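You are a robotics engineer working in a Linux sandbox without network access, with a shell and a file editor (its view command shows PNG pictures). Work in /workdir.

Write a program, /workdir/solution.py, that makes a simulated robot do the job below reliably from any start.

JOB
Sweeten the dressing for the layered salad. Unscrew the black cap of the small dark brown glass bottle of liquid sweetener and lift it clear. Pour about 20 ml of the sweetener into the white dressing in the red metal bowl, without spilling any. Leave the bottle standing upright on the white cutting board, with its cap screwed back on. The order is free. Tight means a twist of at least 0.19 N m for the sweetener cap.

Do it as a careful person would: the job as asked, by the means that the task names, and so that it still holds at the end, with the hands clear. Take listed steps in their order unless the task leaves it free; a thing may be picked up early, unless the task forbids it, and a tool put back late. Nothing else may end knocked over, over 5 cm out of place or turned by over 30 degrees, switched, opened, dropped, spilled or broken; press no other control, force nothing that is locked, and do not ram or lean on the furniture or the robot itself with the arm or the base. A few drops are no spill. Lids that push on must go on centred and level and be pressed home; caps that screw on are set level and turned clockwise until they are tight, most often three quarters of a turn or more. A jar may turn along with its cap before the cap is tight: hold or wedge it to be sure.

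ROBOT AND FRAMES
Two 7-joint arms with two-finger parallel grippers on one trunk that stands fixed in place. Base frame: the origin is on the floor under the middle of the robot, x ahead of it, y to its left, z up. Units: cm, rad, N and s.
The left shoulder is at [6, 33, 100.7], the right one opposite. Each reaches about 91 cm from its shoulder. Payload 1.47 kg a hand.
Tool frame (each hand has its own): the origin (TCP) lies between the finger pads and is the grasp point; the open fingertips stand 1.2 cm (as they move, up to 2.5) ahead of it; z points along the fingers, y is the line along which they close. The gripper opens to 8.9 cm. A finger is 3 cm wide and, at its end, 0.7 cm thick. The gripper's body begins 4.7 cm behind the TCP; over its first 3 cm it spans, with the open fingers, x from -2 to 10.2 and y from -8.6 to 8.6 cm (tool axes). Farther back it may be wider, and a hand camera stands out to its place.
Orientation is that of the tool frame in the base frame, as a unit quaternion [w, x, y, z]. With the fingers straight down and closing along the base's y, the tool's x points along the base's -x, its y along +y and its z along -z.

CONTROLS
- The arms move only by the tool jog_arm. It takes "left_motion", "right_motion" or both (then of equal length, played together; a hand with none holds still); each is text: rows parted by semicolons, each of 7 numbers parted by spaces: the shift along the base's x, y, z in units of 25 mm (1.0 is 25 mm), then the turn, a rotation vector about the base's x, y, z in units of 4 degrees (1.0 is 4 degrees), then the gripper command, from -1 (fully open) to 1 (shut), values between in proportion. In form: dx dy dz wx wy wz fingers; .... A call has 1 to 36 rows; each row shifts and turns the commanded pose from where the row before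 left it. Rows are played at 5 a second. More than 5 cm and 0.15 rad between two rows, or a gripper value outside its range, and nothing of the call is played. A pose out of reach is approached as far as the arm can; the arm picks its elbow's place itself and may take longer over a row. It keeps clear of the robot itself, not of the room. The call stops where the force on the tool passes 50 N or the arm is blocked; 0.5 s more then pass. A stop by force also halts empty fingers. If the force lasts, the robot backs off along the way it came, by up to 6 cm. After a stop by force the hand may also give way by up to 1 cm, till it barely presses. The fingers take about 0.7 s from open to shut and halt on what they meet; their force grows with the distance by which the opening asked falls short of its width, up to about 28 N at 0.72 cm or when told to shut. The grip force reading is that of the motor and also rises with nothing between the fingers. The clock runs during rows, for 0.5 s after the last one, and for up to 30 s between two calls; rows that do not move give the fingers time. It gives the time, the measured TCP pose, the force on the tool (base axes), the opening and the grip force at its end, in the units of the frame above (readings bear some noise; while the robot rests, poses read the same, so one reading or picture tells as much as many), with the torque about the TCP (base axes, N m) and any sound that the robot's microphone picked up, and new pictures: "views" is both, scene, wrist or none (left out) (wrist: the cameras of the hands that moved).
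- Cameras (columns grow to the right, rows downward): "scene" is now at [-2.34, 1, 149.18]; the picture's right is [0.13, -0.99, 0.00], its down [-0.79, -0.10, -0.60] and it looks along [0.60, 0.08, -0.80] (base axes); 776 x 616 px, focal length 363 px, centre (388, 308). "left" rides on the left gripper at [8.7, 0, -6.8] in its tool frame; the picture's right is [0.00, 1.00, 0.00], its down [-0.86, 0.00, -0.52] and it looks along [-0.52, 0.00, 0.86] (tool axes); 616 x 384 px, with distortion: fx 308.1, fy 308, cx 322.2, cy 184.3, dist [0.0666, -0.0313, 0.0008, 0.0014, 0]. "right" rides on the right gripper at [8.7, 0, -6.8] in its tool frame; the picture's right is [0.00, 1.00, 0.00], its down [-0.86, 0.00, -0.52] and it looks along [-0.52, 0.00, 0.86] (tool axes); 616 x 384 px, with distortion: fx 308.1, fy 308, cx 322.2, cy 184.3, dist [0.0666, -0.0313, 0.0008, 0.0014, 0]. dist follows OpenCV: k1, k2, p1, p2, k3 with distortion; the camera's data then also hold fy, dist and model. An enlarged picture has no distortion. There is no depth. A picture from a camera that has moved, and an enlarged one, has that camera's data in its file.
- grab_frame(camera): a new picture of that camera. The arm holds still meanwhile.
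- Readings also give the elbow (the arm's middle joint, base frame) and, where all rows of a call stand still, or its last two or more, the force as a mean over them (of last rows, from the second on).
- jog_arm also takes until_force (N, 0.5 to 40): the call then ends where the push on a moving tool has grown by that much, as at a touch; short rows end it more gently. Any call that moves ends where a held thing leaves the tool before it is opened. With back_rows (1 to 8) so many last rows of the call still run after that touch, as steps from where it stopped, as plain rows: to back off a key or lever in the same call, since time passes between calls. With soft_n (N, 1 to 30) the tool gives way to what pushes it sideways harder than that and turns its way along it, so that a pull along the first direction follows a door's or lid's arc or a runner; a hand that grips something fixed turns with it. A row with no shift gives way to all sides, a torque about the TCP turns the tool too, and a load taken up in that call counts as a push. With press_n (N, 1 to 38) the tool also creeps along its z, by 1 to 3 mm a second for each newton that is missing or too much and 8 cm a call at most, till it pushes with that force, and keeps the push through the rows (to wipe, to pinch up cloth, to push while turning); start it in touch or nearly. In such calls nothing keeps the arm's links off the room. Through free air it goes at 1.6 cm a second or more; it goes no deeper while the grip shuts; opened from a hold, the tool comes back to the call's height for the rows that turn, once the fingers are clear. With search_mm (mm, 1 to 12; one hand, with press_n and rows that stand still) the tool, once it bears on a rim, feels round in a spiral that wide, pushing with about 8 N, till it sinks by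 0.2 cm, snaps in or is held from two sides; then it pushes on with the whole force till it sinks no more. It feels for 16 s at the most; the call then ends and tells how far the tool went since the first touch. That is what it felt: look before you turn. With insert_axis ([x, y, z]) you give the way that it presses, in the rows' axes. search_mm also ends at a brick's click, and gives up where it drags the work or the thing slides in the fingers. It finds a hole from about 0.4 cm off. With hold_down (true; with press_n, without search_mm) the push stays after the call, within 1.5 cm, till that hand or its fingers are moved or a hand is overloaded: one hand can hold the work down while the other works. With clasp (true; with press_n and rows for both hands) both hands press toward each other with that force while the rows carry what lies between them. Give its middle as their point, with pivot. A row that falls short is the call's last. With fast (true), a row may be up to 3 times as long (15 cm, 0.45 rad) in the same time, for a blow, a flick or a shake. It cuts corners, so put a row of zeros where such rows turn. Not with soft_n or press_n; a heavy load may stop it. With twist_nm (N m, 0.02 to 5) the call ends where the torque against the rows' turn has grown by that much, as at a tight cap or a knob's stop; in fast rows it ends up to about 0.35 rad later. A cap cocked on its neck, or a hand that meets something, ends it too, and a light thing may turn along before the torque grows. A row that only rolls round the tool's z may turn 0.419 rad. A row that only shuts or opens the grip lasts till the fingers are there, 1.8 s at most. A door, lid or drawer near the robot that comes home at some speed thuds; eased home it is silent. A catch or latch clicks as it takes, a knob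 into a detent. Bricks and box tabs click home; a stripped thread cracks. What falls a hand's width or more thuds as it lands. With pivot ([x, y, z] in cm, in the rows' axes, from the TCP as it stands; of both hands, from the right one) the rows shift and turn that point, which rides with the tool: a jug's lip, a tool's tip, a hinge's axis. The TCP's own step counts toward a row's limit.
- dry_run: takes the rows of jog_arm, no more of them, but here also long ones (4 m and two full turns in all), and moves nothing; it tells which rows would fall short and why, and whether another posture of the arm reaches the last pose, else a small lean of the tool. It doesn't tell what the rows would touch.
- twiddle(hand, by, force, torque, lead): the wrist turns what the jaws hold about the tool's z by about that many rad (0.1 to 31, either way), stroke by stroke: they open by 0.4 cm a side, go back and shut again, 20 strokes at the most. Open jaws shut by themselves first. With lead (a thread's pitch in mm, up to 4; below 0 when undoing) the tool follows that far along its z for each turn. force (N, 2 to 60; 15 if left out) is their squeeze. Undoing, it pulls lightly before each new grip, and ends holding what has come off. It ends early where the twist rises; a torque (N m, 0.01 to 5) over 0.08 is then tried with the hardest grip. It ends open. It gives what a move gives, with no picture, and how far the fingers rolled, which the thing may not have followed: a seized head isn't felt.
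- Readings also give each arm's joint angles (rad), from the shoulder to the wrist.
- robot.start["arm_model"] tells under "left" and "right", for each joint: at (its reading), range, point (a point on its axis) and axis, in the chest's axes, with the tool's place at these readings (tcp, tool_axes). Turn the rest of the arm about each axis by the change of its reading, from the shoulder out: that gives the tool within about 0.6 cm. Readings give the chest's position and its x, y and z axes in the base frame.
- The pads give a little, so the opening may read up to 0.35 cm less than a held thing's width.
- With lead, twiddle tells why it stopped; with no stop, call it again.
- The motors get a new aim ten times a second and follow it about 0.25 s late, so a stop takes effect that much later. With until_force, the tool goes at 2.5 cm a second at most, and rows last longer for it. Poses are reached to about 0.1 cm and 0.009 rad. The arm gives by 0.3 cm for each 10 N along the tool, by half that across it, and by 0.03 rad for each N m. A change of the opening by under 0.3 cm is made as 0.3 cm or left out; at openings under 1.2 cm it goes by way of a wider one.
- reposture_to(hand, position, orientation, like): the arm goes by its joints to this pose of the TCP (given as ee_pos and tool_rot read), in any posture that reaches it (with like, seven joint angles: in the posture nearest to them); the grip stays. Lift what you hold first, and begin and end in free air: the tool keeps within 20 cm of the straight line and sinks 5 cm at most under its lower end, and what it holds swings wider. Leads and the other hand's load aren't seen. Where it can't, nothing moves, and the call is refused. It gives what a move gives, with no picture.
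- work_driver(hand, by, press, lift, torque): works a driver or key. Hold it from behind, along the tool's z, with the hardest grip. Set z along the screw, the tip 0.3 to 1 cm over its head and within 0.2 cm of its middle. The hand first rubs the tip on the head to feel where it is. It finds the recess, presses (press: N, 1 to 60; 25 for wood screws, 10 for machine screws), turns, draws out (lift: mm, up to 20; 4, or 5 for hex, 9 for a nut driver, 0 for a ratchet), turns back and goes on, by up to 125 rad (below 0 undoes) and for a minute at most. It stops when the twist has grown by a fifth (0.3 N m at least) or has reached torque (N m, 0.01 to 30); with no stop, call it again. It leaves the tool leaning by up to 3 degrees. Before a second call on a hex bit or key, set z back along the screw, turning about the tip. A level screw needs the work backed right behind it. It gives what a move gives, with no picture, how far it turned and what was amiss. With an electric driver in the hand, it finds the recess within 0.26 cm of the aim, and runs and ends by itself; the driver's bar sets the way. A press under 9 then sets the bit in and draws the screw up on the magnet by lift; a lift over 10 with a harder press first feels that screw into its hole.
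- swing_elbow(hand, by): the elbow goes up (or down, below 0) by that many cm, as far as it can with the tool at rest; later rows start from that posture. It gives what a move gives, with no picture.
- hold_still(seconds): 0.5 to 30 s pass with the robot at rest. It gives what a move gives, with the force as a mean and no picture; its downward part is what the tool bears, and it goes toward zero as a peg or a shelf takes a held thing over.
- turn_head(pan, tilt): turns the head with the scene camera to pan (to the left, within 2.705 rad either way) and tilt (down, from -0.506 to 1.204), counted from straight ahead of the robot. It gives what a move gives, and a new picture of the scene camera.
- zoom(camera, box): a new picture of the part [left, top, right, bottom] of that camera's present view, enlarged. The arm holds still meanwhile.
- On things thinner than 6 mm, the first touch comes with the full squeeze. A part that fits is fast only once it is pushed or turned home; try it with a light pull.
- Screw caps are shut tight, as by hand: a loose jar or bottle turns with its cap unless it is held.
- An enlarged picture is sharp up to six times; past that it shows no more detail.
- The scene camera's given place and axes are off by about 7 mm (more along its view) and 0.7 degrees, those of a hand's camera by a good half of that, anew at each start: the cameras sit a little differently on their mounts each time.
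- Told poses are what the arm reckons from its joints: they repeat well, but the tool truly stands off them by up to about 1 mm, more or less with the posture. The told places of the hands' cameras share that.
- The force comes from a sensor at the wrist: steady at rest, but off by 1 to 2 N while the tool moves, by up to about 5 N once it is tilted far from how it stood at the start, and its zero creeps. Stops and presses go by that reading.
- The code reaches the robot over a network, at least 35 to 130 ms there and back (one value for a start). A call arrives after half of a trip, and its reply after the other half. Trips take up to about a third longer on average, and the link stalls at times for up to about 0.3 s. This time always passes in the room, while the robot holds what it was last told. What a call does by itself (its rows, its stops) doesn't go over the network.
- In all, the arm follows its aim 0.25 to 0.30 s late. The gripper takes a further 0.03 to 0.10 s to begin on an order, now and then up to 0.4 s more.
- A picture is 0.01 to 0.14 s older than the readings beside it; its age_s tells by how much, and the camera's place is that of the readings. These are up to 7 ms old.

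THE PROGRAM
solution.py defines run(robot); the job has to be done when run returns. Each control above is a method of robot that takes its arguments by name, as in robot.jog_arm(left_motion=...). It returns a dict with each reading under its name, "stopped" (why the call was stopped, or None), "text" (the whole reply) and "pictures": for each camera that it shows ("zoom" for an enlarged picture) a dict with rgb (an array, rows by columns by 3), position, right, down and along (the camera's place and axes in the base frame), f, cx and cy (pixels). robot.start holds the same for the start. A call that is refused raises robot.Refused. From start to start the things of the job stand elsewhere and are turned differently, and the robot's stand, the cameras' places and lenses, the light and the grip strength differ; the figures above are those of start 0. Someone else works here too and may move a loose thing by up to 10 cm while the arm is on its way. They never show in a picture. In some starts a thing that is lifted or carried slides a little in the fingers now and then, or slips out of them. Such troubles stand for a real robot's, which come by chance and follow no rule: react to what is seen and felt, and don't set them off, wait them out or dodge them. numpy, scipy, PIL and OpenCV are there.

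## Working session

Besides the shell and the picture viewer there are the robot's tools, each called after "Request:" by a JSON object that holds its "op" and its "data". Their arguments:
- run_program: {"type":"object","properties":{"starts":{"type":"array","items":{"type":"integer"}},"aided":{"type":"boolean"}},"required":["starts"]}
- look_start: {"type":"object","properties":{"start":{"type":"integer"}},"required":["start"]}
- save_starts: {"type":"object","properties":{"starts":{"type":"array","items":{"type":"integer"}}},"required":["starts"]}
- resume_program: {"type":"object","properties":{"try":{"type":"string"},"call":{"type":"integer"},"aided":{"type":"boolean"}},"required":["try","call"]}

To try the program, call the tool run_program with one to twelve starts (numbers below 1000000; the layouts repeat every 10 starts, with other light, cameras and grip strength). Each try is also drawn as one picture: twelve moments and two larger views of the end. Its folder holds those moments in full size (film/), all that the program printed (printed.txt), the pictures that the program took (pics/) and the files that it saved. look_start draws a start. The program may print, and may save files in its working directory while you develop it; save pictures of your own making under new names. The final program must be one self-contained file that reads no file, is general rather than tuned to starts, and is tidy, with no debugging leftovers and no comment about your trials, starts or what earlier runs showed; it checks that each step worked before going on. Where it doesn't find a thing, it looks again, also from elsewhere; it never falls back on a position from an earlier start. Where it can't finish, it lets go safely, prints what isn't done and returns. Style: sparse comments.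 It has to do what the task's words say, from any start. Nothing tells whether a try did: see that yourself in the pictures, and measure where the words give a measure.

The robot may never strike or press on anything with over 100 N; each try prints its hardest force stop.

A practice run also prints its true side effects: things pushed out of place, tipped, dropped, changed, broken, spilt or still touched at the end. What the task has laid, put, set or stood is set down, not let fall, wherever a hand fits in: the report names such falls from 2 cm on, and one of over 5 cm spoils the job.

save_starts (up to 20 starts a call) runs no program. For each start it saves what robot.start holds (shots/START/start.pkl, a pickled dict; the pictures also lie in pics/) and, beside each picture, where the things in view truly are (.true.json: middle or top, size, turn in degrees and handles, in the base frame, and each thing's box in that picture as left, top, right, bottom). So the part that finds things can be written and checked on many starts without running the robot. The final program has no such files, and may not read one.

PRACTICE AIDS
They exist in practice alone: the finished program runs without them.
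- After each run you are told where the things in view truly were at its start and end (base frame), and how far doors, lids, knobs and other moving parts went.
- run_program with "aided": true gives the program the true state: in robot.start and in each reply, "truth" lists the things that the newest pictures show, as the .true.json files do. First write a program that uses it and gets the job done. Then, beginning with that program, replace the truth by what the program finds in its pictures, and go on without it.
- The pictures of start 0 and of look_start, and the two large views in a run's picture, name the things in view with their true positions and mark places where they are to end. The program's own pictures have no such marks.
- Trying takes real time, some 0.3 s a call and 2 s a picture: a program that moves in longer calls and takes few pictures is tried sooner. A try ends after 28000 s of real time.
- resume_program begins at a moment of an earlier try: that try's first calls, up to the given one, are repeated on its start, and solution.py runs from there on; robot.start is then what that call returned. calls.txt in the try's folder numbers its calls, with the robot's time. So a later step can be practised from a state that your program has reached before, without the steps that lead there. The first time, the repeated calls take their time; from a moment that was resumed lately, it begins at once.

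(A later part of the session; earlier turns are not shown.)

View /workdir/dev/m.png

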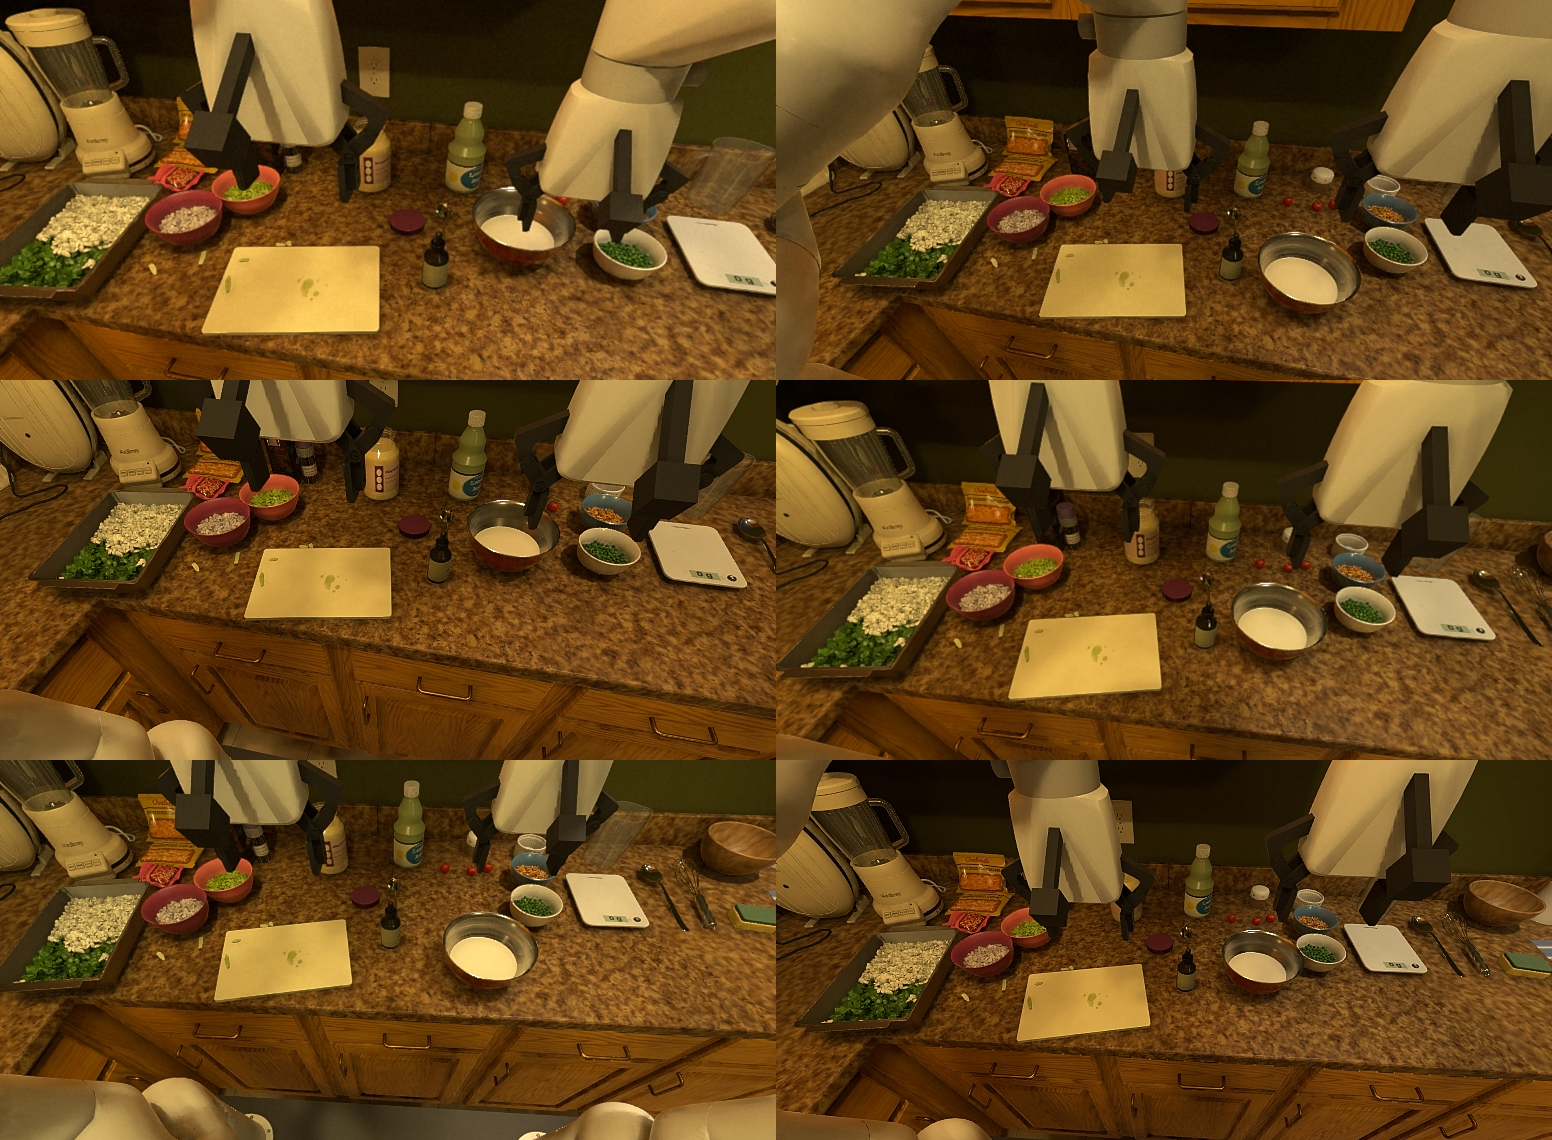

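```bash
cd /workdir; cat > solution.py <<'EOF'
import numpy as np
def run(robot):
    print([m for m in dir(robot) if not m.startswith('_')])
    r=robot.zoom(camera='scene',box=[400,215,470,290])
    print(r['text'])
    print({k:v for k,v in r['pictures']['zoom'].items() if k!='rgb'}, r['pictures']['zoom']['rgb'].shape)
    r=robot.zoom(camera='scene',box=[620,180,770,290])
    r=robot.zoom(camera='right',box=[340,195,430,285])
    for i in range(3):
        r=robot.hold_still(seconds=3)
        print(r['text'])
    for i in range(5):
        r=robot.hold_still(seconds=10)
        print(r['time_s'],r['left_force'],r['left_torque'],r['right_force'],r['right_torque'])
    r=robot.turn_head(pan=0,tilt=0.2)
    r=robot.dry_run(right_motion='0 0 -4 0 0 0 -1; 8 0 -4 0 0 0 -1; 30 0 0 0 0 0 -1')
    print(r)
EOF
```

```text
(no output)
```

Request:
{"op": "run_program", "data": {"starts": [0], "aided": true}}

```text
start 0: the program ran to its end; ended at 66 s after 13 calls; force stops 0; side effects: none; picture: runs/002_start0/film.png
truly, at the start (base frame, cm): sweetener bottle middle [53.0, -2.0, 96.5], turned 0.0 degrees; steel bowl middle [64.7, -19.8, 95.8], turned 10.0 degrees; cutting board middle [46.1, 23.4, 91.9], turned 12.0 degrees; sweetener cap middle [53.0, -2.0, 99.1], turned 0.0 degrees
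truly, at the end (base frame, cm): sweetener bottle middle [53.0, -2.0, 96.5], turned 0.0 degrees; steel bowl middle [64.7, -19.8, 95.8], turned 10.0 degrees; cutting board middle [46.1, 23.4, 91.9], turned 12.0 degrees; sweetener cap middle [53.0, -2.0, 99.1], turned 0.0 degrees
12.11, 128.23]
right_tool_rot: [-0.001, 0.0, 1.0, 0.0]
right_force: [0.0, 0.0, 0.2]
right_mean force: [-0.01, 0.0, 0.01]
right_torque: [-0.01, 0.0, 0.0]
right_width: 8.87
right_finger_force: 0.1
right_joint angles: [0.702, -0.276, 0.014, 1.37, 0.005, 2.047, -2.423]
right_elbow: [3.69, -34.79, 130.3]
chest position: [-0.02, 0.01, 100.7]
chest axes: [[1.0, 0.0, 0.0], [0.0, 1.0, 0.0], [0.0, 0.0, 1.0]]
head pan, tilt: [0.127, 0.922]
time_s: 11.0
left_ee_pos: [29.29, 13.05, 128.18]
left_tool_rot: [0.001, 0.0, 1.0, 0.0]
left_force: [-0.1, 0.1, 0.1]
left_mean force: [0.03, 0.06, 0.0]
left_torque: [-0.01, -0.01, 0.0]
left_width: 8.87
left_finger_force: 0.0
left_joint angles: [0.721, -0.305, -0.009, 1.398, -0.003, 2.047, -2.429]
left_elbow: [3.21, 35.5, 130.21]
right_ee_pos: [29.64, -12.11, 128.22]
right_tool_rot: [-0.001, 0.0, 1.0, 0.0]
right_force: [-0.1, -0.2, -0.1]
right_mean force: [-0.02, -0.02, 0.01]
right_torque: [0.03, -0.01, 0.0]
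right_width: 8.87
right_finger_force: 0.0
right_joint angles: [0.702, -0.276, 0.014, 1.37, 0.005, 2.047, -2.423]
right_elbow: [3.69, -34.79, 130.3]
chest position: [-0.02, 0.01, 100.7]
chest axes: [[1.0, 0.0, 0.0], [0.0, 1.0, 0.0], [0.0, 0.0, 1.0]]
head pan, tilt: [0.127, 0.922]
21.8 [0.0, 0.2, 0.0] [-0.02, -0.01, 0.0] [-0.1, 0.1, 0.0] [-0.01, -0.01, 0.0]
32.4 [0.0, 0.1, 0.2] [-0.02, 0.0, 0.01] [0.0, 0.0, 0.1] [0.01, 0.0, 0.0]
42.9 [-0.1, 0.0, 0.4] [0.0, -0.01, 0.0] [0.1, 0.1, 0.1] [-0.02, 0.01, 0.0]
53.5 [0.2, 0.2, 0.4] [-0.03, 0.03, 0.0] [-0.1, 0.1, 0.2] [-0.01, -0.02, 0.0]
64.0 [0.0, -0.2, 0.2] [0.03, 0.0, 0.0] [-0.2, 0.4, 0.0] [-0.06, -0.03, 0.01]
{'stopped': None, 'text': 'right hand would fall short: row 3 (row 3: the arm is stretched; short by 58.2 cm and 0.0 rad; no clear posture reaches the last pose from here)', 'right hand would fall short': 'row 3 (row 3: the arm is stretched; short by 58.2 cm and 0.0 rad; no clear posture reaches the last pose from here)', 'truth': [{'name': 'sweetener bottle', 'centre': [53.0, -2.0, 96.5], 'size': [4.9, 4.9, 10.1], 'yaw': 0.0, 'tilt': 0, 'foot_top_z': [91.4, 101.5]}, {'name': 'steel bowl', 'centre': [64.7, -19.8, 95.8], 'size': [20.4, 19.9, 8.9], 'yaw': 10.0, 'tilt': 0, 'foot_top_z': [91.4, 100.3]}, {'name': 'cutting board', 'centre': [46.1, 23.4, 91.9], 'size': [22.0, 31.0, 1.0], 'yaw': 12.0, 'tilt': 0, 'foot_top_z': [91.4, 92.4]}, {'name': 'sweetener cap', 'centre': [53.0, -2.0, 99.1], 'size': [2.8, 2.8, 10.9], 'yaw': 0.0, 'tilt': 0, 'foot_top_z': [93.6, 104.5]}], 'pictures': {}}
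```

```bash
cd /workdir/runs/002_start0; ls -R . | head -40; head -c 2500 printed.txt; cat calls.txt; cat pics/*zoom*.json
```

```text
.:
calls.txt
film
film.png
pics
printed.txt
solution.py

./film:
00_0s.png
01_7s.png
02_7s.png
03_22s.png
04_32s.png
05_43s.png
06_43s.png
07_53s.png
08_64s.png
09_66s.png
10_66s.png
11_66s.png

./pics:
000_left.json
000_left.png
000_right.json
000_right.png
000_scene.json
000_scene.png
001_zoom.json
001_zoom.png
002_zoom.json
002_zoom.png
003_zoom.json
003_zoom.png
018_scene.json
018_scene.png
['Refused', 'start']
8.21 times; it has an f, cx and cy of its own
{'position': array([ -2.34,   1.  , 149.18]), 'right': array([ 0.1265, -0.992 ,  0.    ]), 'down': array([-0.7905, -0.1008, -0.6041]), 'along': array([ 0.5993,  0.0764, -0.7969]), 'f': 2981.4, 'cx': 2.0, 'cy': 763.8, 'age_s': 0.041} (616, 776, 3)
time_s: 3.9
left_ee_pos: [29.29, 13.05, 128.18]
left_tool_rot: [0.001, 0.0, 1.0, 0.0]
left_force: [0.0, 0.0, 0.2]
left_mean force: [-0.01, 0.0, 0.0]
left_torque: [0.01, 0.0, 0.0]
left_width: 8.87
left_finger_force: 0.0
left_joint angles: [0.721, -0.305, -0.009, 1.398, -0.003, 2.047, -2.429]
left_elbow: [3.21, 35.5, 130.21]
right_ee_pos: [29.64, -12.11, 128.23]
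right_tool_rot: [-0.001, 0.0, 1.0, 0.0]
right_force: [0.2, -0.1, -0.1]
right_mean force: [0.0, 0.03, 0.0]
right_torque: [0.01, 0.03, 0.0]
right_width: 8.87
right_finger_force: 0.0
right_joint angles: [0.702, -0.276, 0.014, 1.37, 0.005, 2.047, -2.423]
right_elbow: [3.69, -34.79, 130.3]
chest position: [-0.02, 0.01, 100.7]
chest axes: [[1.0, 0.0, 0.0], [0.0, 1.0, 0.0], [0.0, 0.0, 1.0]]
head pan, tilt: [0.127, 0.922]
time_s: 7.4
left_ee_pos: [29.29, 13.05, 128.18]
left_tool_rot: [0.001, 0.0, 1.0, 0.0]
left_force: [0.1, 0.5, 0.0]
left_mean force: [0.01, 0.02, 0.03]
left_torque: [-0.07, 0.02, 0.0]
left_width: 8.87
left_finger_force: 0.1
left_joint angles: [0.721, -0.305, -0.009, 1.398, -0.003, 2.047, -2.429]
left_elbow: [3.21, 35.5, 130.21]
right_ee_pos: [29.64, -12.11, 128.23]
right_tool_rot: [-0.001, 0.0, 1.0, 0.0]
right_force: [0.0, 0.0, 0.2]
right_mean force: [-0.01, 0.0, 0.01]
right_torque: [-0.01, 0.0, 0.0]
right_width: 8.87
right_finger_force: 0.1
right_joint angles: [0.702, -0.276, 0.014, 1.37, 0.005, 2.047, -2.423]
right_elbow: [3.69, -34.79, 130.3]
chest position: [-0.02, 0.01, 100.7]
chest axes: [[1.0, 0.0, 0.0], [0.0, 1.0, 0.0], [0.0, 0.0, 1.0]]
head pan, tilt: [0.127, 0.922]
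time_s: 11.0
left_ee_pos: [29.29, 13.05, 128.18]
left_tool_rot: [0.001, 0.0, 1.0, 0.0]
left_force: [-0.1, 0.1, 0.1]
left_mean force: [0.03, 0.06, 0.0]
left_torque: [-0.01, -0.01, 0.0]
left_width: 8.87
left_finger_force: 0.0
left_joint angles: [0.721, -0.305, -0.009, 1.398, -0.003, 2.047, -2.429]
left_elbow: [3.21, 35.5, 130.21]
right_ee_pos: [29.64, -12.11, 128.22]
right_tool_rot: [-0.001, 0.0, 1.0, 0.0]
right_force: [-0.1, -0.2, -0.1]
right_mean force: [-0.02, -0.02, 0.01]
right_torque: [0.03, -0.01, 0.0]
right_width: 8.87
right_finger_force: 0.0
right_joint angles: [0.702, -0.276, 0.014, 1.37, 0.005, 2.047, -2.41 0.1 s zoom
2 0.2 s zoom
3 0.3 s zoom
4 3.9 s hold_still
5 7.4 s hold_still
6 11.0 s hold_still
7 21.8 s hold_still
8 32.4 s hold_still
9 42.9 s hold_still
10 53.5 s hold_still
11 64.0 s hold_still
12 65.6 s turn_head
13 65.7 s dry_run
{"position": [-2.34, 1.0, 149.18], "right": [0.1265, -0.992, 0.0], "down": [-0.7905, -0.1008, -0.6041], "along": [0.5993, 0.0764, -0.7969], "f": 2981.4, "cx": 2.0, "cy": 763.8, "age_s": 0.041}{"position": [-2.34, 1.0, 149.18], "right": [0.1265, -0.992, 0.0], "down": [-0.7905, -0.1008, -0.6041], "along": [0.5993, 0.0764, -0.7969], "f": 1877.9, "cx": -1200.2, "cy": 685.7, "age_s": 0.055}{"position": [20.98, -12.16, 135.0], "right": [0.0006, 1.0, 0.0006], "down": [0.8572, -0.0009, 0.5149], "along": [0.5149, 0.0002, -0.8572], "f": 1326.9, "cx": 39.8, "cy": -45.7, "age_s": 0.054}
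```

View /workdir/runs/002_start0/film.png

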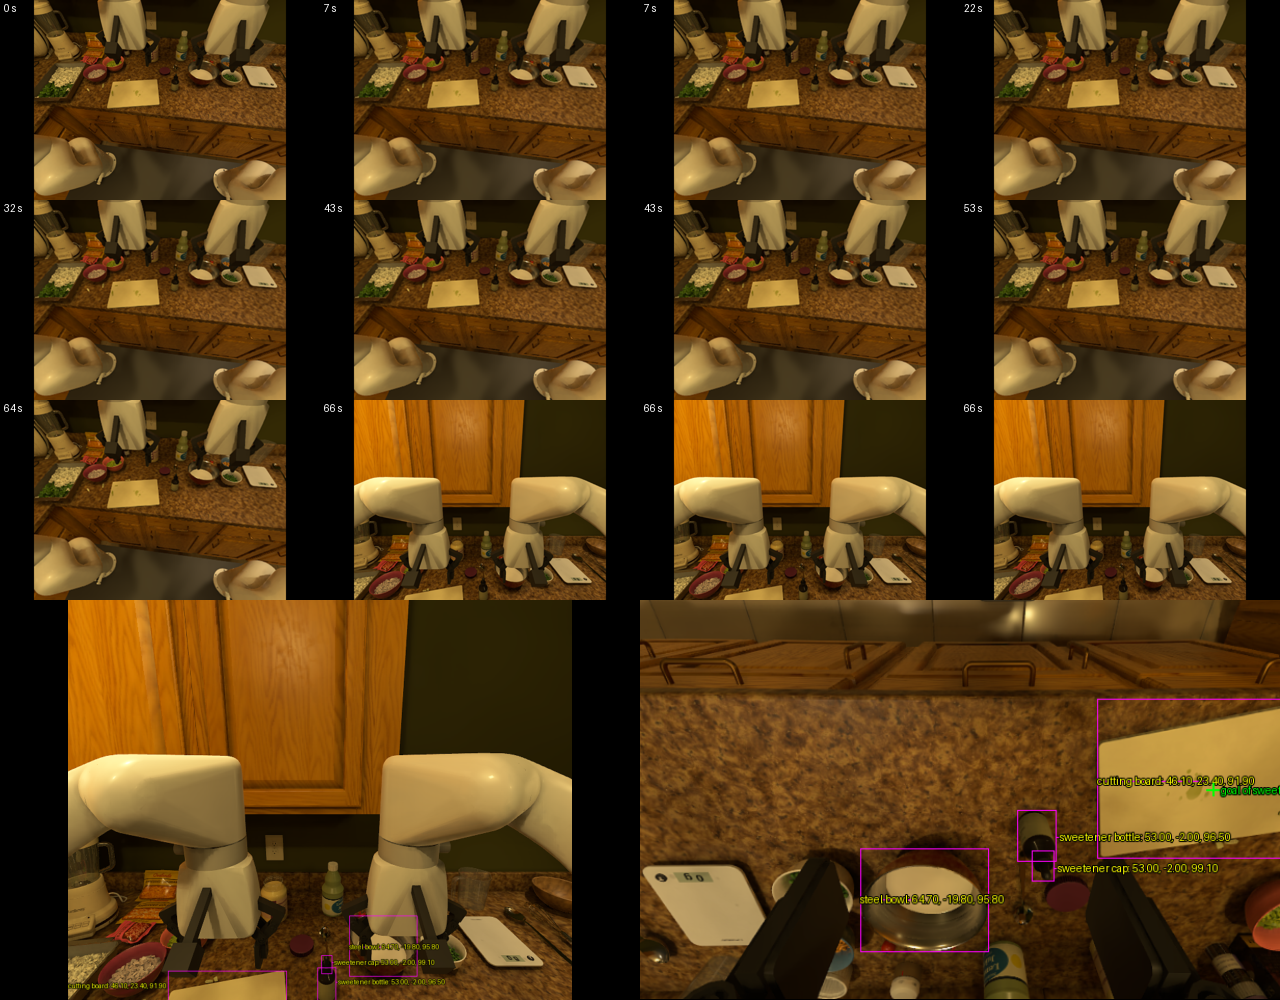

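```bash
cd /workdir; python3 -c "
from PIL import Image
W=Image.new('RGB',(776*2,616))
W.paste(Image.open('runs/002_start0/pics/001_zoom.png'),(0,0))
W.paste(Image.open('runs/002_start0/pics/003_zoom.png'),(776,0))
W=W.point(lambda v:int(255*(v/255)**0.6))
W.save('dev/m.png')"
```

```text
(no output)
```

View /workdir/dev/m.png

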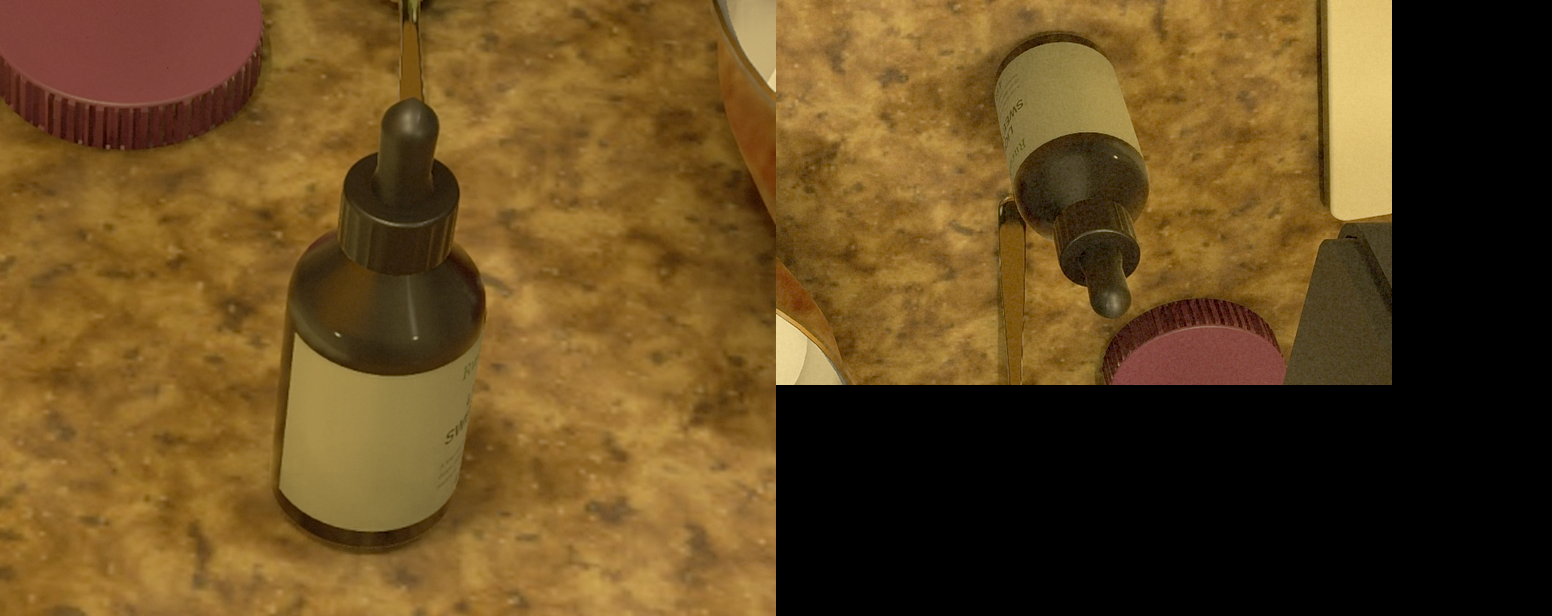

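```bash
cd /workdir; cat > solution.py <<'EOF'
import numpy as np, pickle
def run(robot):
    log=[]
    def h(s,tag):
        r=robot.hold_still(seconds=s)
        log.append((tag,r['time_s'],s,r['left_mean force'],r['right_mean force']))
    for i in range(20): h(5,'a')
    for i in range(8): h(30,'b')
    for k in range(8):
        m='; '.join(['0 0 0 0 -1.5 0 -1']*8)
        robot.jog_arm(right_motion=m)
        h(1,'t0');h(10,'t')
        m='; '.join(['0 0 0 0 1.5 0 -1']*8)
        robot.jog_arm(right_motion=m)
        h(1,'c0');h(10,'c')
    pickle.dump(log,open('log.pkl','wb'))
EOF
```

```text
(no output)
```

Request:
{"op": "run_program", "data": {"starts": [0,1,2]}}

```text
start 0: the program ran to its end; ended at 586 s after 76 calls; force stops 0; side effects: none; picture: runs/003_start0/film.png
truly, at the start (base frame, cm): sweetener bottle middle [53.0, -2.0, 96.5], turned 0.0 degrees; steel bowl middle [64.7, -19.8, 95.8], turned 10.0 degrees; cutting board middle [46.1, 23.4, 91.9], turned 12.0 degrees; sweetener cap middle [53.0, -2.0, 99.1], turned 0.0 degrees
truly, at the end (base frame, cm): sweetener bottle middle [53.0, -2.0, 96.5], turned 0.0 degrees; steel bowl middle [64.7, -19.8, 95.8], turned 10.0 degrees; cutting board middle [46.1, 23.4, 91.9], turned 12.0 degrees; sweetener cap middle [53.0, -2.0, 99.1], turned 0.0 degrees

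start 1: the program ran to its end; ended at 592 s after 76 calls; force stops 0; side effects: none; picture: runs/003_start1/film.png
truly, at the start (base frame, cm): sweetener bottle middle [53.0, 3.0, 96.5], turned 0.0 degrees; steel bowl middle [66.2, -13.0, 95.8], turned 7.0 degrees; cutting board middle [46.1, 28.4, 91.9], turned 12.0 degrees; sweetener cap middle [53.0, 3.0, 99.1], turned 0.0 degrees; pea bowl middle [64.5, -34.0, 94.4], turned 0.0 degrees
truly, at the end (base frame, cm): sweetener bottle middle [53.0, 3.0, 96.5], turned 0.0 degrees; steel bowl middle [66.2, -13.0, 95.8], turned 7.0 degrees; cutting board middle [46.1, 28.4, 91.9], turned 12.0 degrees; sweetener cap middle [53.0, 3.0, 99.1], turned 0.0 degrees; pea bowl middle [64.5, -34.0, 94.4], turned 0.0 degrees

start 2: the program ran to its end; ended at 588 s after 76 calls; force stops 0; side effects: none; picture: runs/003_start2/film.png
truly, at the start (base frame, cm): sweetener bottle middle [53.0, -2.0, 96.5], turned 0.0 degrees; steel bowl middle [50.8, -17.3, 95.8], turned 180.0 degrees; cutting board middle [46.1, 23.4, 91.9], turned 12.0 degrees; sweetener cap middle [53.0, -2.0, 99.1], turned 0.0 degrees
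truly, at the end (base frame, cm): sweetener bottle middle [53.0, -2.0, 96.5], turned 0.0 degrees; steel bowl middle [50.8, -17.3, 95.8], turned 180.0 degrees; cutting board middle [46.1, 23.4, 91.9], turned 12.0 degrees; sweetener cap middle [53.0, -2.0, 99.1], turned 0.0 degrees
```

```bash
cd /workdir; ls runs runs/003_start0; python3 -c "
import pickle,numpy as np
for s in range(3):
    L=pickle.load(open(f'runs/003_start{s}/log.pkl','rb'))
    print('start',s)
    for tag in ['a','b','c','t']:
        X=[l for l in L if l[0]==tag]
        print(tag,'Lz',' '.join('%.2f'%l[3][2] for l in X))
        print(tag,'Rz',' '.join('%.2f'%l[4][2] for l in X))
        if tag!='a': print(tag,'Rx',' '.join('%.2f'%l[4][0] for l in X))
"; python3 -c "import matplotlib; print(matplotlib.__version__)"
```

```text
runs:
002_start0
003_start0
003_start1
003_start2

runs/003_start0:
calls.txt
film
film.png
log.pkl
pics
printed.txt
solution.py
start 0
a Lz 0.00 0.01 0.05 0.10 0.17 0.18 0.15 0.12 0.12 0.10 0.11 0.09 0.10 0.08 0.08 0.08 0.06 0.07 0.04 0.05
a Rz 0.00 0.01 0.05 0.09 0.15 0.14 0.16 0.15 0.18 0.17 0.15 0.22 0.25 0.24 0.22 0.26 0.20 0.17 0.15 0.12
b Lz 0.00 0.01 0.06 0.04 -0.01 0.05 -0.01 -0.10
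b Rz 0.08 -0.11 -0.04 -0.04 -0.02 0.01 0.11 0.08
b Rx -0.19 -0.26 -0.25 -0.28 -0.18 -0.15 -0.06 0.01
c Lz 0.01 -0.06 -0.08 0.00 0.12 0.11 0.06 0.13
c Rz 0.19 0.01 0.13 0.04 -0.04 0.01 0.02 0.03
c Rx 0.15 -0.08 -0.10 0.01 -0.19 0.06 -0.46 -0.05
t Lz 0.06 -0.06 -0.14 0.11 0.11 0.09 0.02 0.17
t Rz -1.11 -1.13 -1.16 -1.21 -1.10 -1.43 -1.14 -0.96
t Rx 0.05 0.08 0.21 -0.10 0.08 0.19 -0.16 0.04
start 1
a Lz 0.04 -0.04 -0.12 -0.21 -0.24 -0.24 -0.19 -0.20 -0.20 -0.19 -0.14 -0.11 -0.11 -0.11 -0.15 -0.13 -0.08 -0.06 -0.06 -0.08
a Rz 0.00 0.01 0.05 0.05 0.02 0.02 0.04 0.06 0.10 0.13 0.12 0.11 0.12 0.13 0.12 0.10 0.08 0.10 0.13 0.14
b Lz -0.14 -0.14 -0.24 -0.32 -0.40 -0.20 -0.14 -0.11
b Rz 0.11 0.15 0.11 0.09 0.08 0.11 0.06 0.09
b Rx 0.11 0.15 0.05 0.04 0.09 0.11 0.11 0.14
c Lz -0.55 -0.21 -0.31 -0.50 -0.55 -0.32 -0.42 -0.57
c Rz 0.12 0.30 0.43 0.37 0.32 0.41 0.48 0.55
c Rx 0.20 0.17 0.26 0.19 0.26 0.14 0.24 0.25
t Lz -0.15 -0.51 -0.15 -0.34 -0.45 -0.45 -0.70 -0.45
t Rz 0.20 0.31 0.29 0.23 0.49 0.38 0.45 0.40
t Rx -0.35 -0.20 -0.16 -0.18 -0.36 -0.34 -0.32 -0.13
start 2
a Lz -0.03 0.02 -0.03 -0.04 0.00 -0.01 -0.02 -0.02 -0.04 -0.03 -0.03 -0.01 0.00 0.00 -0.01 0.03 0.01 0.00 -0.01 -0.01
a Rz 0.00 -0.01 -0.04 -0.04 -0.03 -0.05 -0.07 -0.08 -0.11 -0.13 -0.11 -0.11 -0.12 -0.11 -0.09 -0.09 -0.07 -0.05 -0.04 -0.03
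b Lz -0.01 0.04 -0.04 -0.13 -0.12 -0.13 -0.12 -0.13
b Rz -0.07 -0.04 -0.05 -0.07 -0.07 -0.05 0.03 0.02
b Rx 0.16 0.13 0.03 0.02 0.01 -0.01 0.05 0.11
c Lz 0.05 0.18 -0.34 0.12 0.08 -0.33 0.16 0.24
c Rz 0.01 0.00 0.02 0.12 0.10 0.11 0.10 -0.02
c Rx 0.22 0.22 0.18 0.19 0.27 0.23 0.30 0.18
t Lz -0.09 -0.04 0.11 0.07 0.02 -0.06 -0.29 0.09
t Rz -0.05 -0.11 -0.12 0.01 0.08 0.05 -0.04 -0.02
t Rx 0.62 0.67 0.76 0.76 0.70 0.66 0.67 0.71Traceback (most recent call last):
  File "<string>", line 1, in <module>
    import matplotlib; print(matplotlib.__version__)
    ^^^^^^^^^^^^^^^^^
ModuleNotFoundError: No module named 'matplotlib'
```

```bash
cd /workdir; cat > dev/lib.py <<'EOF'
import numpy as np, pickle, cv2
from scipy.spatial.transform import Rotation as Rot
X,Y,Z=np.eye(3)
def unit(v): v=np.asarray(v,float); return v/np.linalg.norm(v)
def rot(axis,deg): return Rot.from_rotvec(unit(axis)*np.radians(deg)).as_matrix()
def quat2R(q): return Rot.from_quat([q[1],q[2],q[3],q[0]]).as_matrix()
def R2quat(R): q=Rot.from_matrix(R).as_quat(); return [float(q[3]),*map(float,q[:3])]
DOWN=np.diag([-1.,1,-1])
def topdown(yaw=0,lean=0): return rot(Z,yaw)@rot(Y,-lean)@DOWN
def side(az,pitch=0,up=True):
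    R=np.column_stack([Z,-Y,X]) if up else np.column_stack([-Z,Y,X])
    return rot(Z,az)@rot(Y,pitch)@R
def g_of(w): return float(np.clip(1-2*w/8.9,-1,1))
class Kin:
    def __init__(s,m,chest=(0,0,100.7)):
        s.at=np.array(m['at']); s.rng=np.array(m['range']); s.pt=np.array(m['point'])+chest
        s.ax=np.array([unit(a) for a in m['axis']]); s.tcp=np.array(m['tcp'])+chest; s.R=np.array(m['tool_axes']).T
    def fk(s,q):
        R=np.eye(3); t=np.zeros(3); P=[];A=[]
        for i in range(7):
            P.append(R@s.pt[i]+t); A.append(R@s.ax[i])
            Ri=Rot.from_rotvec(s.ax[i]*(q[i]-s.at[i])).as_matrix()
            t=t+R@(s.pt[i]-Ri@s.pt[i]); R=R@Ri
        return R@s.tcp+t,R@s.R,np.array(P),np.array(A)
    def ik(s,p,R,q0,n=80):
        q=np.array(q0,float)
        for _ in range(n):
            pp,RR,P,A=s.fk(q)
            e=np.r_[p-pp,20*Rot.from_matrix(R@RR.T).as_rotvec()]
            if np.linalg.norm(e)<0.02: break
            J=np.vstack([np.cross(A,pp-P).T,20*A.T])
            dq=J.T@np.linalg.solve(J@J.T+2*np.eye(6),e)
            q=np.clip(q+dq*min(1,0.2/np.abs(dq).max()),s.rng[:,0]+.05,s.rng[:,1]-.05)
        return q,np.linalg.norm(e)
class Bot:
    def __init__(s,robot):
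        s.r=robot; s.last=dict(robot.start); s.g={h:g_of(robot.start[h+'_width']) if robot.start[h+'_finger_force']<8 else 1. for h in('left','right')}
    def call(s,name,**k):
        r=getattr(s.r,name)(**k); s.last.update(r)
        if r.get('stopped'): print('STOP',name,r['stopped'])
        return r
    def p(s,h): return np.array(s.last[h+'_ee_pos'])
    def R(s,h): return quat2R(s.last[h+'_tool_rot'])
    def rows(s,h,poses,g=None):
        p,R=s.p(h),s.R(h); out=[]
        g=s.g[h] if g is None else g
        for pp,RR in poses:
            d=(pp-p)/2.5; w=np.degrees(Rot.from_matrix(RR@R.T).as_rotvec())/4
            out.append(' '.join('%.4f'%v for v in [*d,*w,g])); p,R=pp,RR
        return out
    def move(s,step=3.,turn=6.,n=None,kw={},**T):
        plan={}
        N=1
        for h,t in T.items():
            p=s.p(h) if t[0] is None else np.array(t[0],float); R=s.R(h) if t[1] is None else t[1]
            w=Rot.from_matrix(R@s.R(h).T).as_rotvec()
            if len(t)>2: s.g[h]=t[2]
            plan[h]=(p,w); N=max(N,np.linalg.norm(p-s.p(h))/step,np.degrees(np.linalg.norm(w))/turn)
        N=n or int(np.ceil(N))
        rows={h:s.rows(h,[(s.p(h)+(p-s.p(h))*k/N,Rot.from_rotvec(w*k/N).as_matrix()@s.R(h)) for k in range(1,N+1)]) for h,(p,w) in plan.items()}
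        for i in range(0,N,36):
            r=s.call('jog_arm',**{h+'_motion':'; '.join(v[i:i+36]) for h,v in rows.items()},**kw)
            if r['stopped']: break
        for h,(p,w) in plan.items():
            if np.linalg.norm(p-s.p(h))>0.4: print('SHORT',h,p.round(1),s.p(h),r['text'][:200].split('time_s')[0])
        return r
    def grip(s,h,g,n=4):
        s.g[h]=g
        return s.call('jog_arm',**{h+'_motion':'; '.join(['0 0 0 0 0 0 %.4f'%g]*n)})
    def truth(s,name):
        for t in s.last.get('truth',[]):
            if t['name']==name: return t
    def show(s,tag,hs=('left','right')):
        L=s.last
        print('%s t=%.0f'%(tag,L['time_s']),*['| %s %s w%.2f f%.0f F%s'%(h[0],L[h+'_ee_pos'],L[h+'_width'],L[h+'_finger_force'],L[h+'_force']) for h in hs],
              *['| %s %s y%s t%s'%(n[10:],t['centre'],t['yaw'],t['tilt']) for n in('sweetener bottle','sweetener cap') for t in [s.truth(n)] if t])
def project(pic,P):
    d=np.asarray(P,float)-pic['position']; z=d@pic['along']; x=d@pic['right']/z; y=d@pic['down']/z
    if 'dist' in pic:
        k1,k2,p1,p2,k3=pic['dist']; r2=x*x+y*y; k=1+k1*r2+k2*r2*r2
        x,y=x*k+2*p1*x*y+p2*(r2+2*x*x),y*k+p1*(r2+2*y*y)+2*p2*x*y
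    return np.stack([pic['cx']+pic['f']*x,pic['cy']+pic.get('fy',pic['f'])*y],-1)
def boxat(pic,P,half):
    u=project(pic,P); r=half*pic['f']/((np.asarray(P)-pic['position'])@pic['along'])
    h,w=pic['rgb'].shape[:2]
    return [int(max(0,u[0]-r)),int(max(0,u[1]-r)),int(min(w,u[0]+r)),int(min(h,u[1]+r))]
EOF
cat > dev/tools.py <<'EOF'
import json,glob,numpy as np
from PIL import Image,ImageDraw
def load(png):
    d=json.load(open(png[:-4]+'.json'))
    for k in('position','right','down','along','dist'):
        if k in d: d[k]=np.array(d[k])
    d['rgb']=np.array(Image.open(png).convert('RGB')); return d
def sheet(files,cols=3,w=520,gamma=0.65,out='/workdir/dev/m.png'):
    ims=[]
    for f in files:
        im=Image.open(f).convert('RGB') if isinstance(f,str) else Image.fromarray(f)
        im=im.resize((w,int(im.height*w/im.width)),Image.LANCZOS).point(lambda v:int(255*(v/255)**gamma))
        if isinstance(f,str): ImageDraw.Draw(im).text((3,3),f.split('/')[-3][-9:]+' '+f.split('/')[-1][:-4],fill=(0,255,255))
        ims.append(im)
    rows=[ims[i:i+cols] for i in range(0,len(ims),cols)]
    W=Image.new('RGB',(w*cols,sum(max(i.height for i in r) for r in rows))); y=0
    for r in rows:
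        for k,i in enumerate(r): W.paste(i,(k*w,y))
        y+=max(i.height for i in r)
    W.save(out)
if __name__=='__main__':
    import sys
    sheet(sys.argv[3:],int(sys.argv[1]),int(sys.argv[2]))
EOF
cd dev; python3 - <<'EOF'
from lib import *
from tools import *
np.set_printoptions(precision=2,suppress=True)
d=pickle.load(open('../shots/0/start.pkl','rb'))
K={h:Kin(d['arm_model'][h]) for h in('left','right')}
q=K['right'].at
for p,R in [((40,-15,122),topdown(0,45)),((45,-10,115),side(20,0,False)),((45,5,110),side(40,0,False)),((45,5,110),side(40,-15,False)),((45,-14,110),side(30,0,False)),((45,-14,110),side(0,0,False)),((68,-14,110),side(20,0,False))]:
    q,e=K['right'].ik(np.array(p),R,q); print(p,q,round(e,2),K['right'].fk(q)[2][[3,5]].ravel())
def ray(p,u,v): return p['along']+p['right']*(u-p['cx'])/p['f']+p['down']*(v-p['cy'])/p['f']
p=load('../runs/002_start0/pics/018_scene.png'); print(p['position'],p['along'])
r=ray(p,(370-68)*776/504,(813-600)*776/504)
for x in(55,60,65,70): print(p['position']+r*(x-p['position'][0])/r[0])
p=load('../runs/002_start0/pics/000_scene.png')
for uv in [(400,352),(776,405),(695,235),(400,150),(402,215)]:
    r=ray(p,*uv); print(uv,p['position']+r*(91.4-p['position'][2])/r[2])
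EOF
```

```text
(40, -15, 122) [ 0.63 -0.74  0.07  2.25 -0.49  1.04 -2.33] 0.01 [ -7.1  -42.01 125.86  18.86 -20.54 135.76]
(45, -10, 115) [-0.76 -1.05  0.94  2.84 -0.47 -0.9  -1.99] 0.0 [ -8.46 -13.52 117.94  24.18 -24.96 111.88]
(45, 5, 110) [-1.02 -1.    1.43  2.58 -0.24 -1.14 -2.01] 0.0 [ -2.41  -9.6  117.06  30.52 -16.13 106.75]
(45, 5, 110) [-1.15 -1.18  1.65  2.54  0.22 -1.34 -2.03] 0.0 [ -0.31  -5.94 111.36  31.8  -14.99 100.37]
(45, -14, 110) [-1.24 -0.97  1.19  2.87 -0.49 -1.5  -2.05] 0.0 [  3.15  -9.52 118.77  27.01 -32.19 106.5 ]
(45, -14, 110) [-0.67 -1.39  1.13  2.94 -0.29 -0.49 -1.77] 0.0 [-13.42 -11.74 108.22  20.32 -21.46 108.48]
(68, -14, 110) [-1.88 -1.12  1.58  2.14 -0.28 -1.18 -1.84] 0.02 [ 18.91  -9.42 113.46  47.31 -29.34 108.  ]
[ -0.08   0.02 155.99] [ 0.98  0.   -0.2 ]
[ 55.   -11.94 141.59]
[ 60.   -13.02 140.29]
[ 65.   -14.11 138.98]
[ 70.   -15.19 137.67]
(400, 352) [31.37  3.08 91.4 ]
(776, 405) [ 29.21 -59.95  91.4 ]
(695, 235) [ 71.68 -62.5   91.4 ]
(400, 150) [100.2   10.47  91.4 ]
(402, 215) [70.25  6.76 91.4 ]
```

```bash
cd /workdir; cat > dev/e1.py <<'EOF'
def run(robot):
    b=Bot(robot)
    B=np.array(b.truth('sweetener bottle')['centre']); 
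    b.move(left=([B[0],B[1],116],topdown(0),g_of(5)),right=([36,-25,124],topdown(0)),kw=dict(views='scene'))
    b.show('above')
    B=np.array(b.truth('sweetener bottle')['centre']); 
    b.move(left=([B[0],B[1],109],topdown(0)),kw=dict(views='wrist'))
    b.show('above')
    B=np.array(b.truth('sweetener bottle')['centre']); 
    b.move(left=([B[0],B[1],109],topdown(0)))
    b.move(left=([B[0],B[1],102.4],None),step=1,kw=dict(until_force=6)); b.show('down')
    b.grip('left',1); b.show('grip')
    for z in (103.4,105,108,112,115):
        b.move(left=([B[0],B[1],z],None),step=1); b.show('lift',['left'])
    b.move(left=([42,8,115],None),step=2,kw=dict(views='scene')); b.show('work',['left'])
    for i in range(3):
        b.call('hold_still',seconds=10); b.show('hold',['left'])
    b.move(left=([44,22,112],None),step=2); b.show('board',['left'])
    b.move(left=([44,22,102],None),step=.5,kw=dict(until_force=4)); b.show('set',['left'])
    b.grip('left',g_of(5)); b.move(left=([44,22,112],None)); b.show('end',['left'])
EOF
cat dev/lib.py dev/e1.py > solution.py
```

```text
(no output)
```

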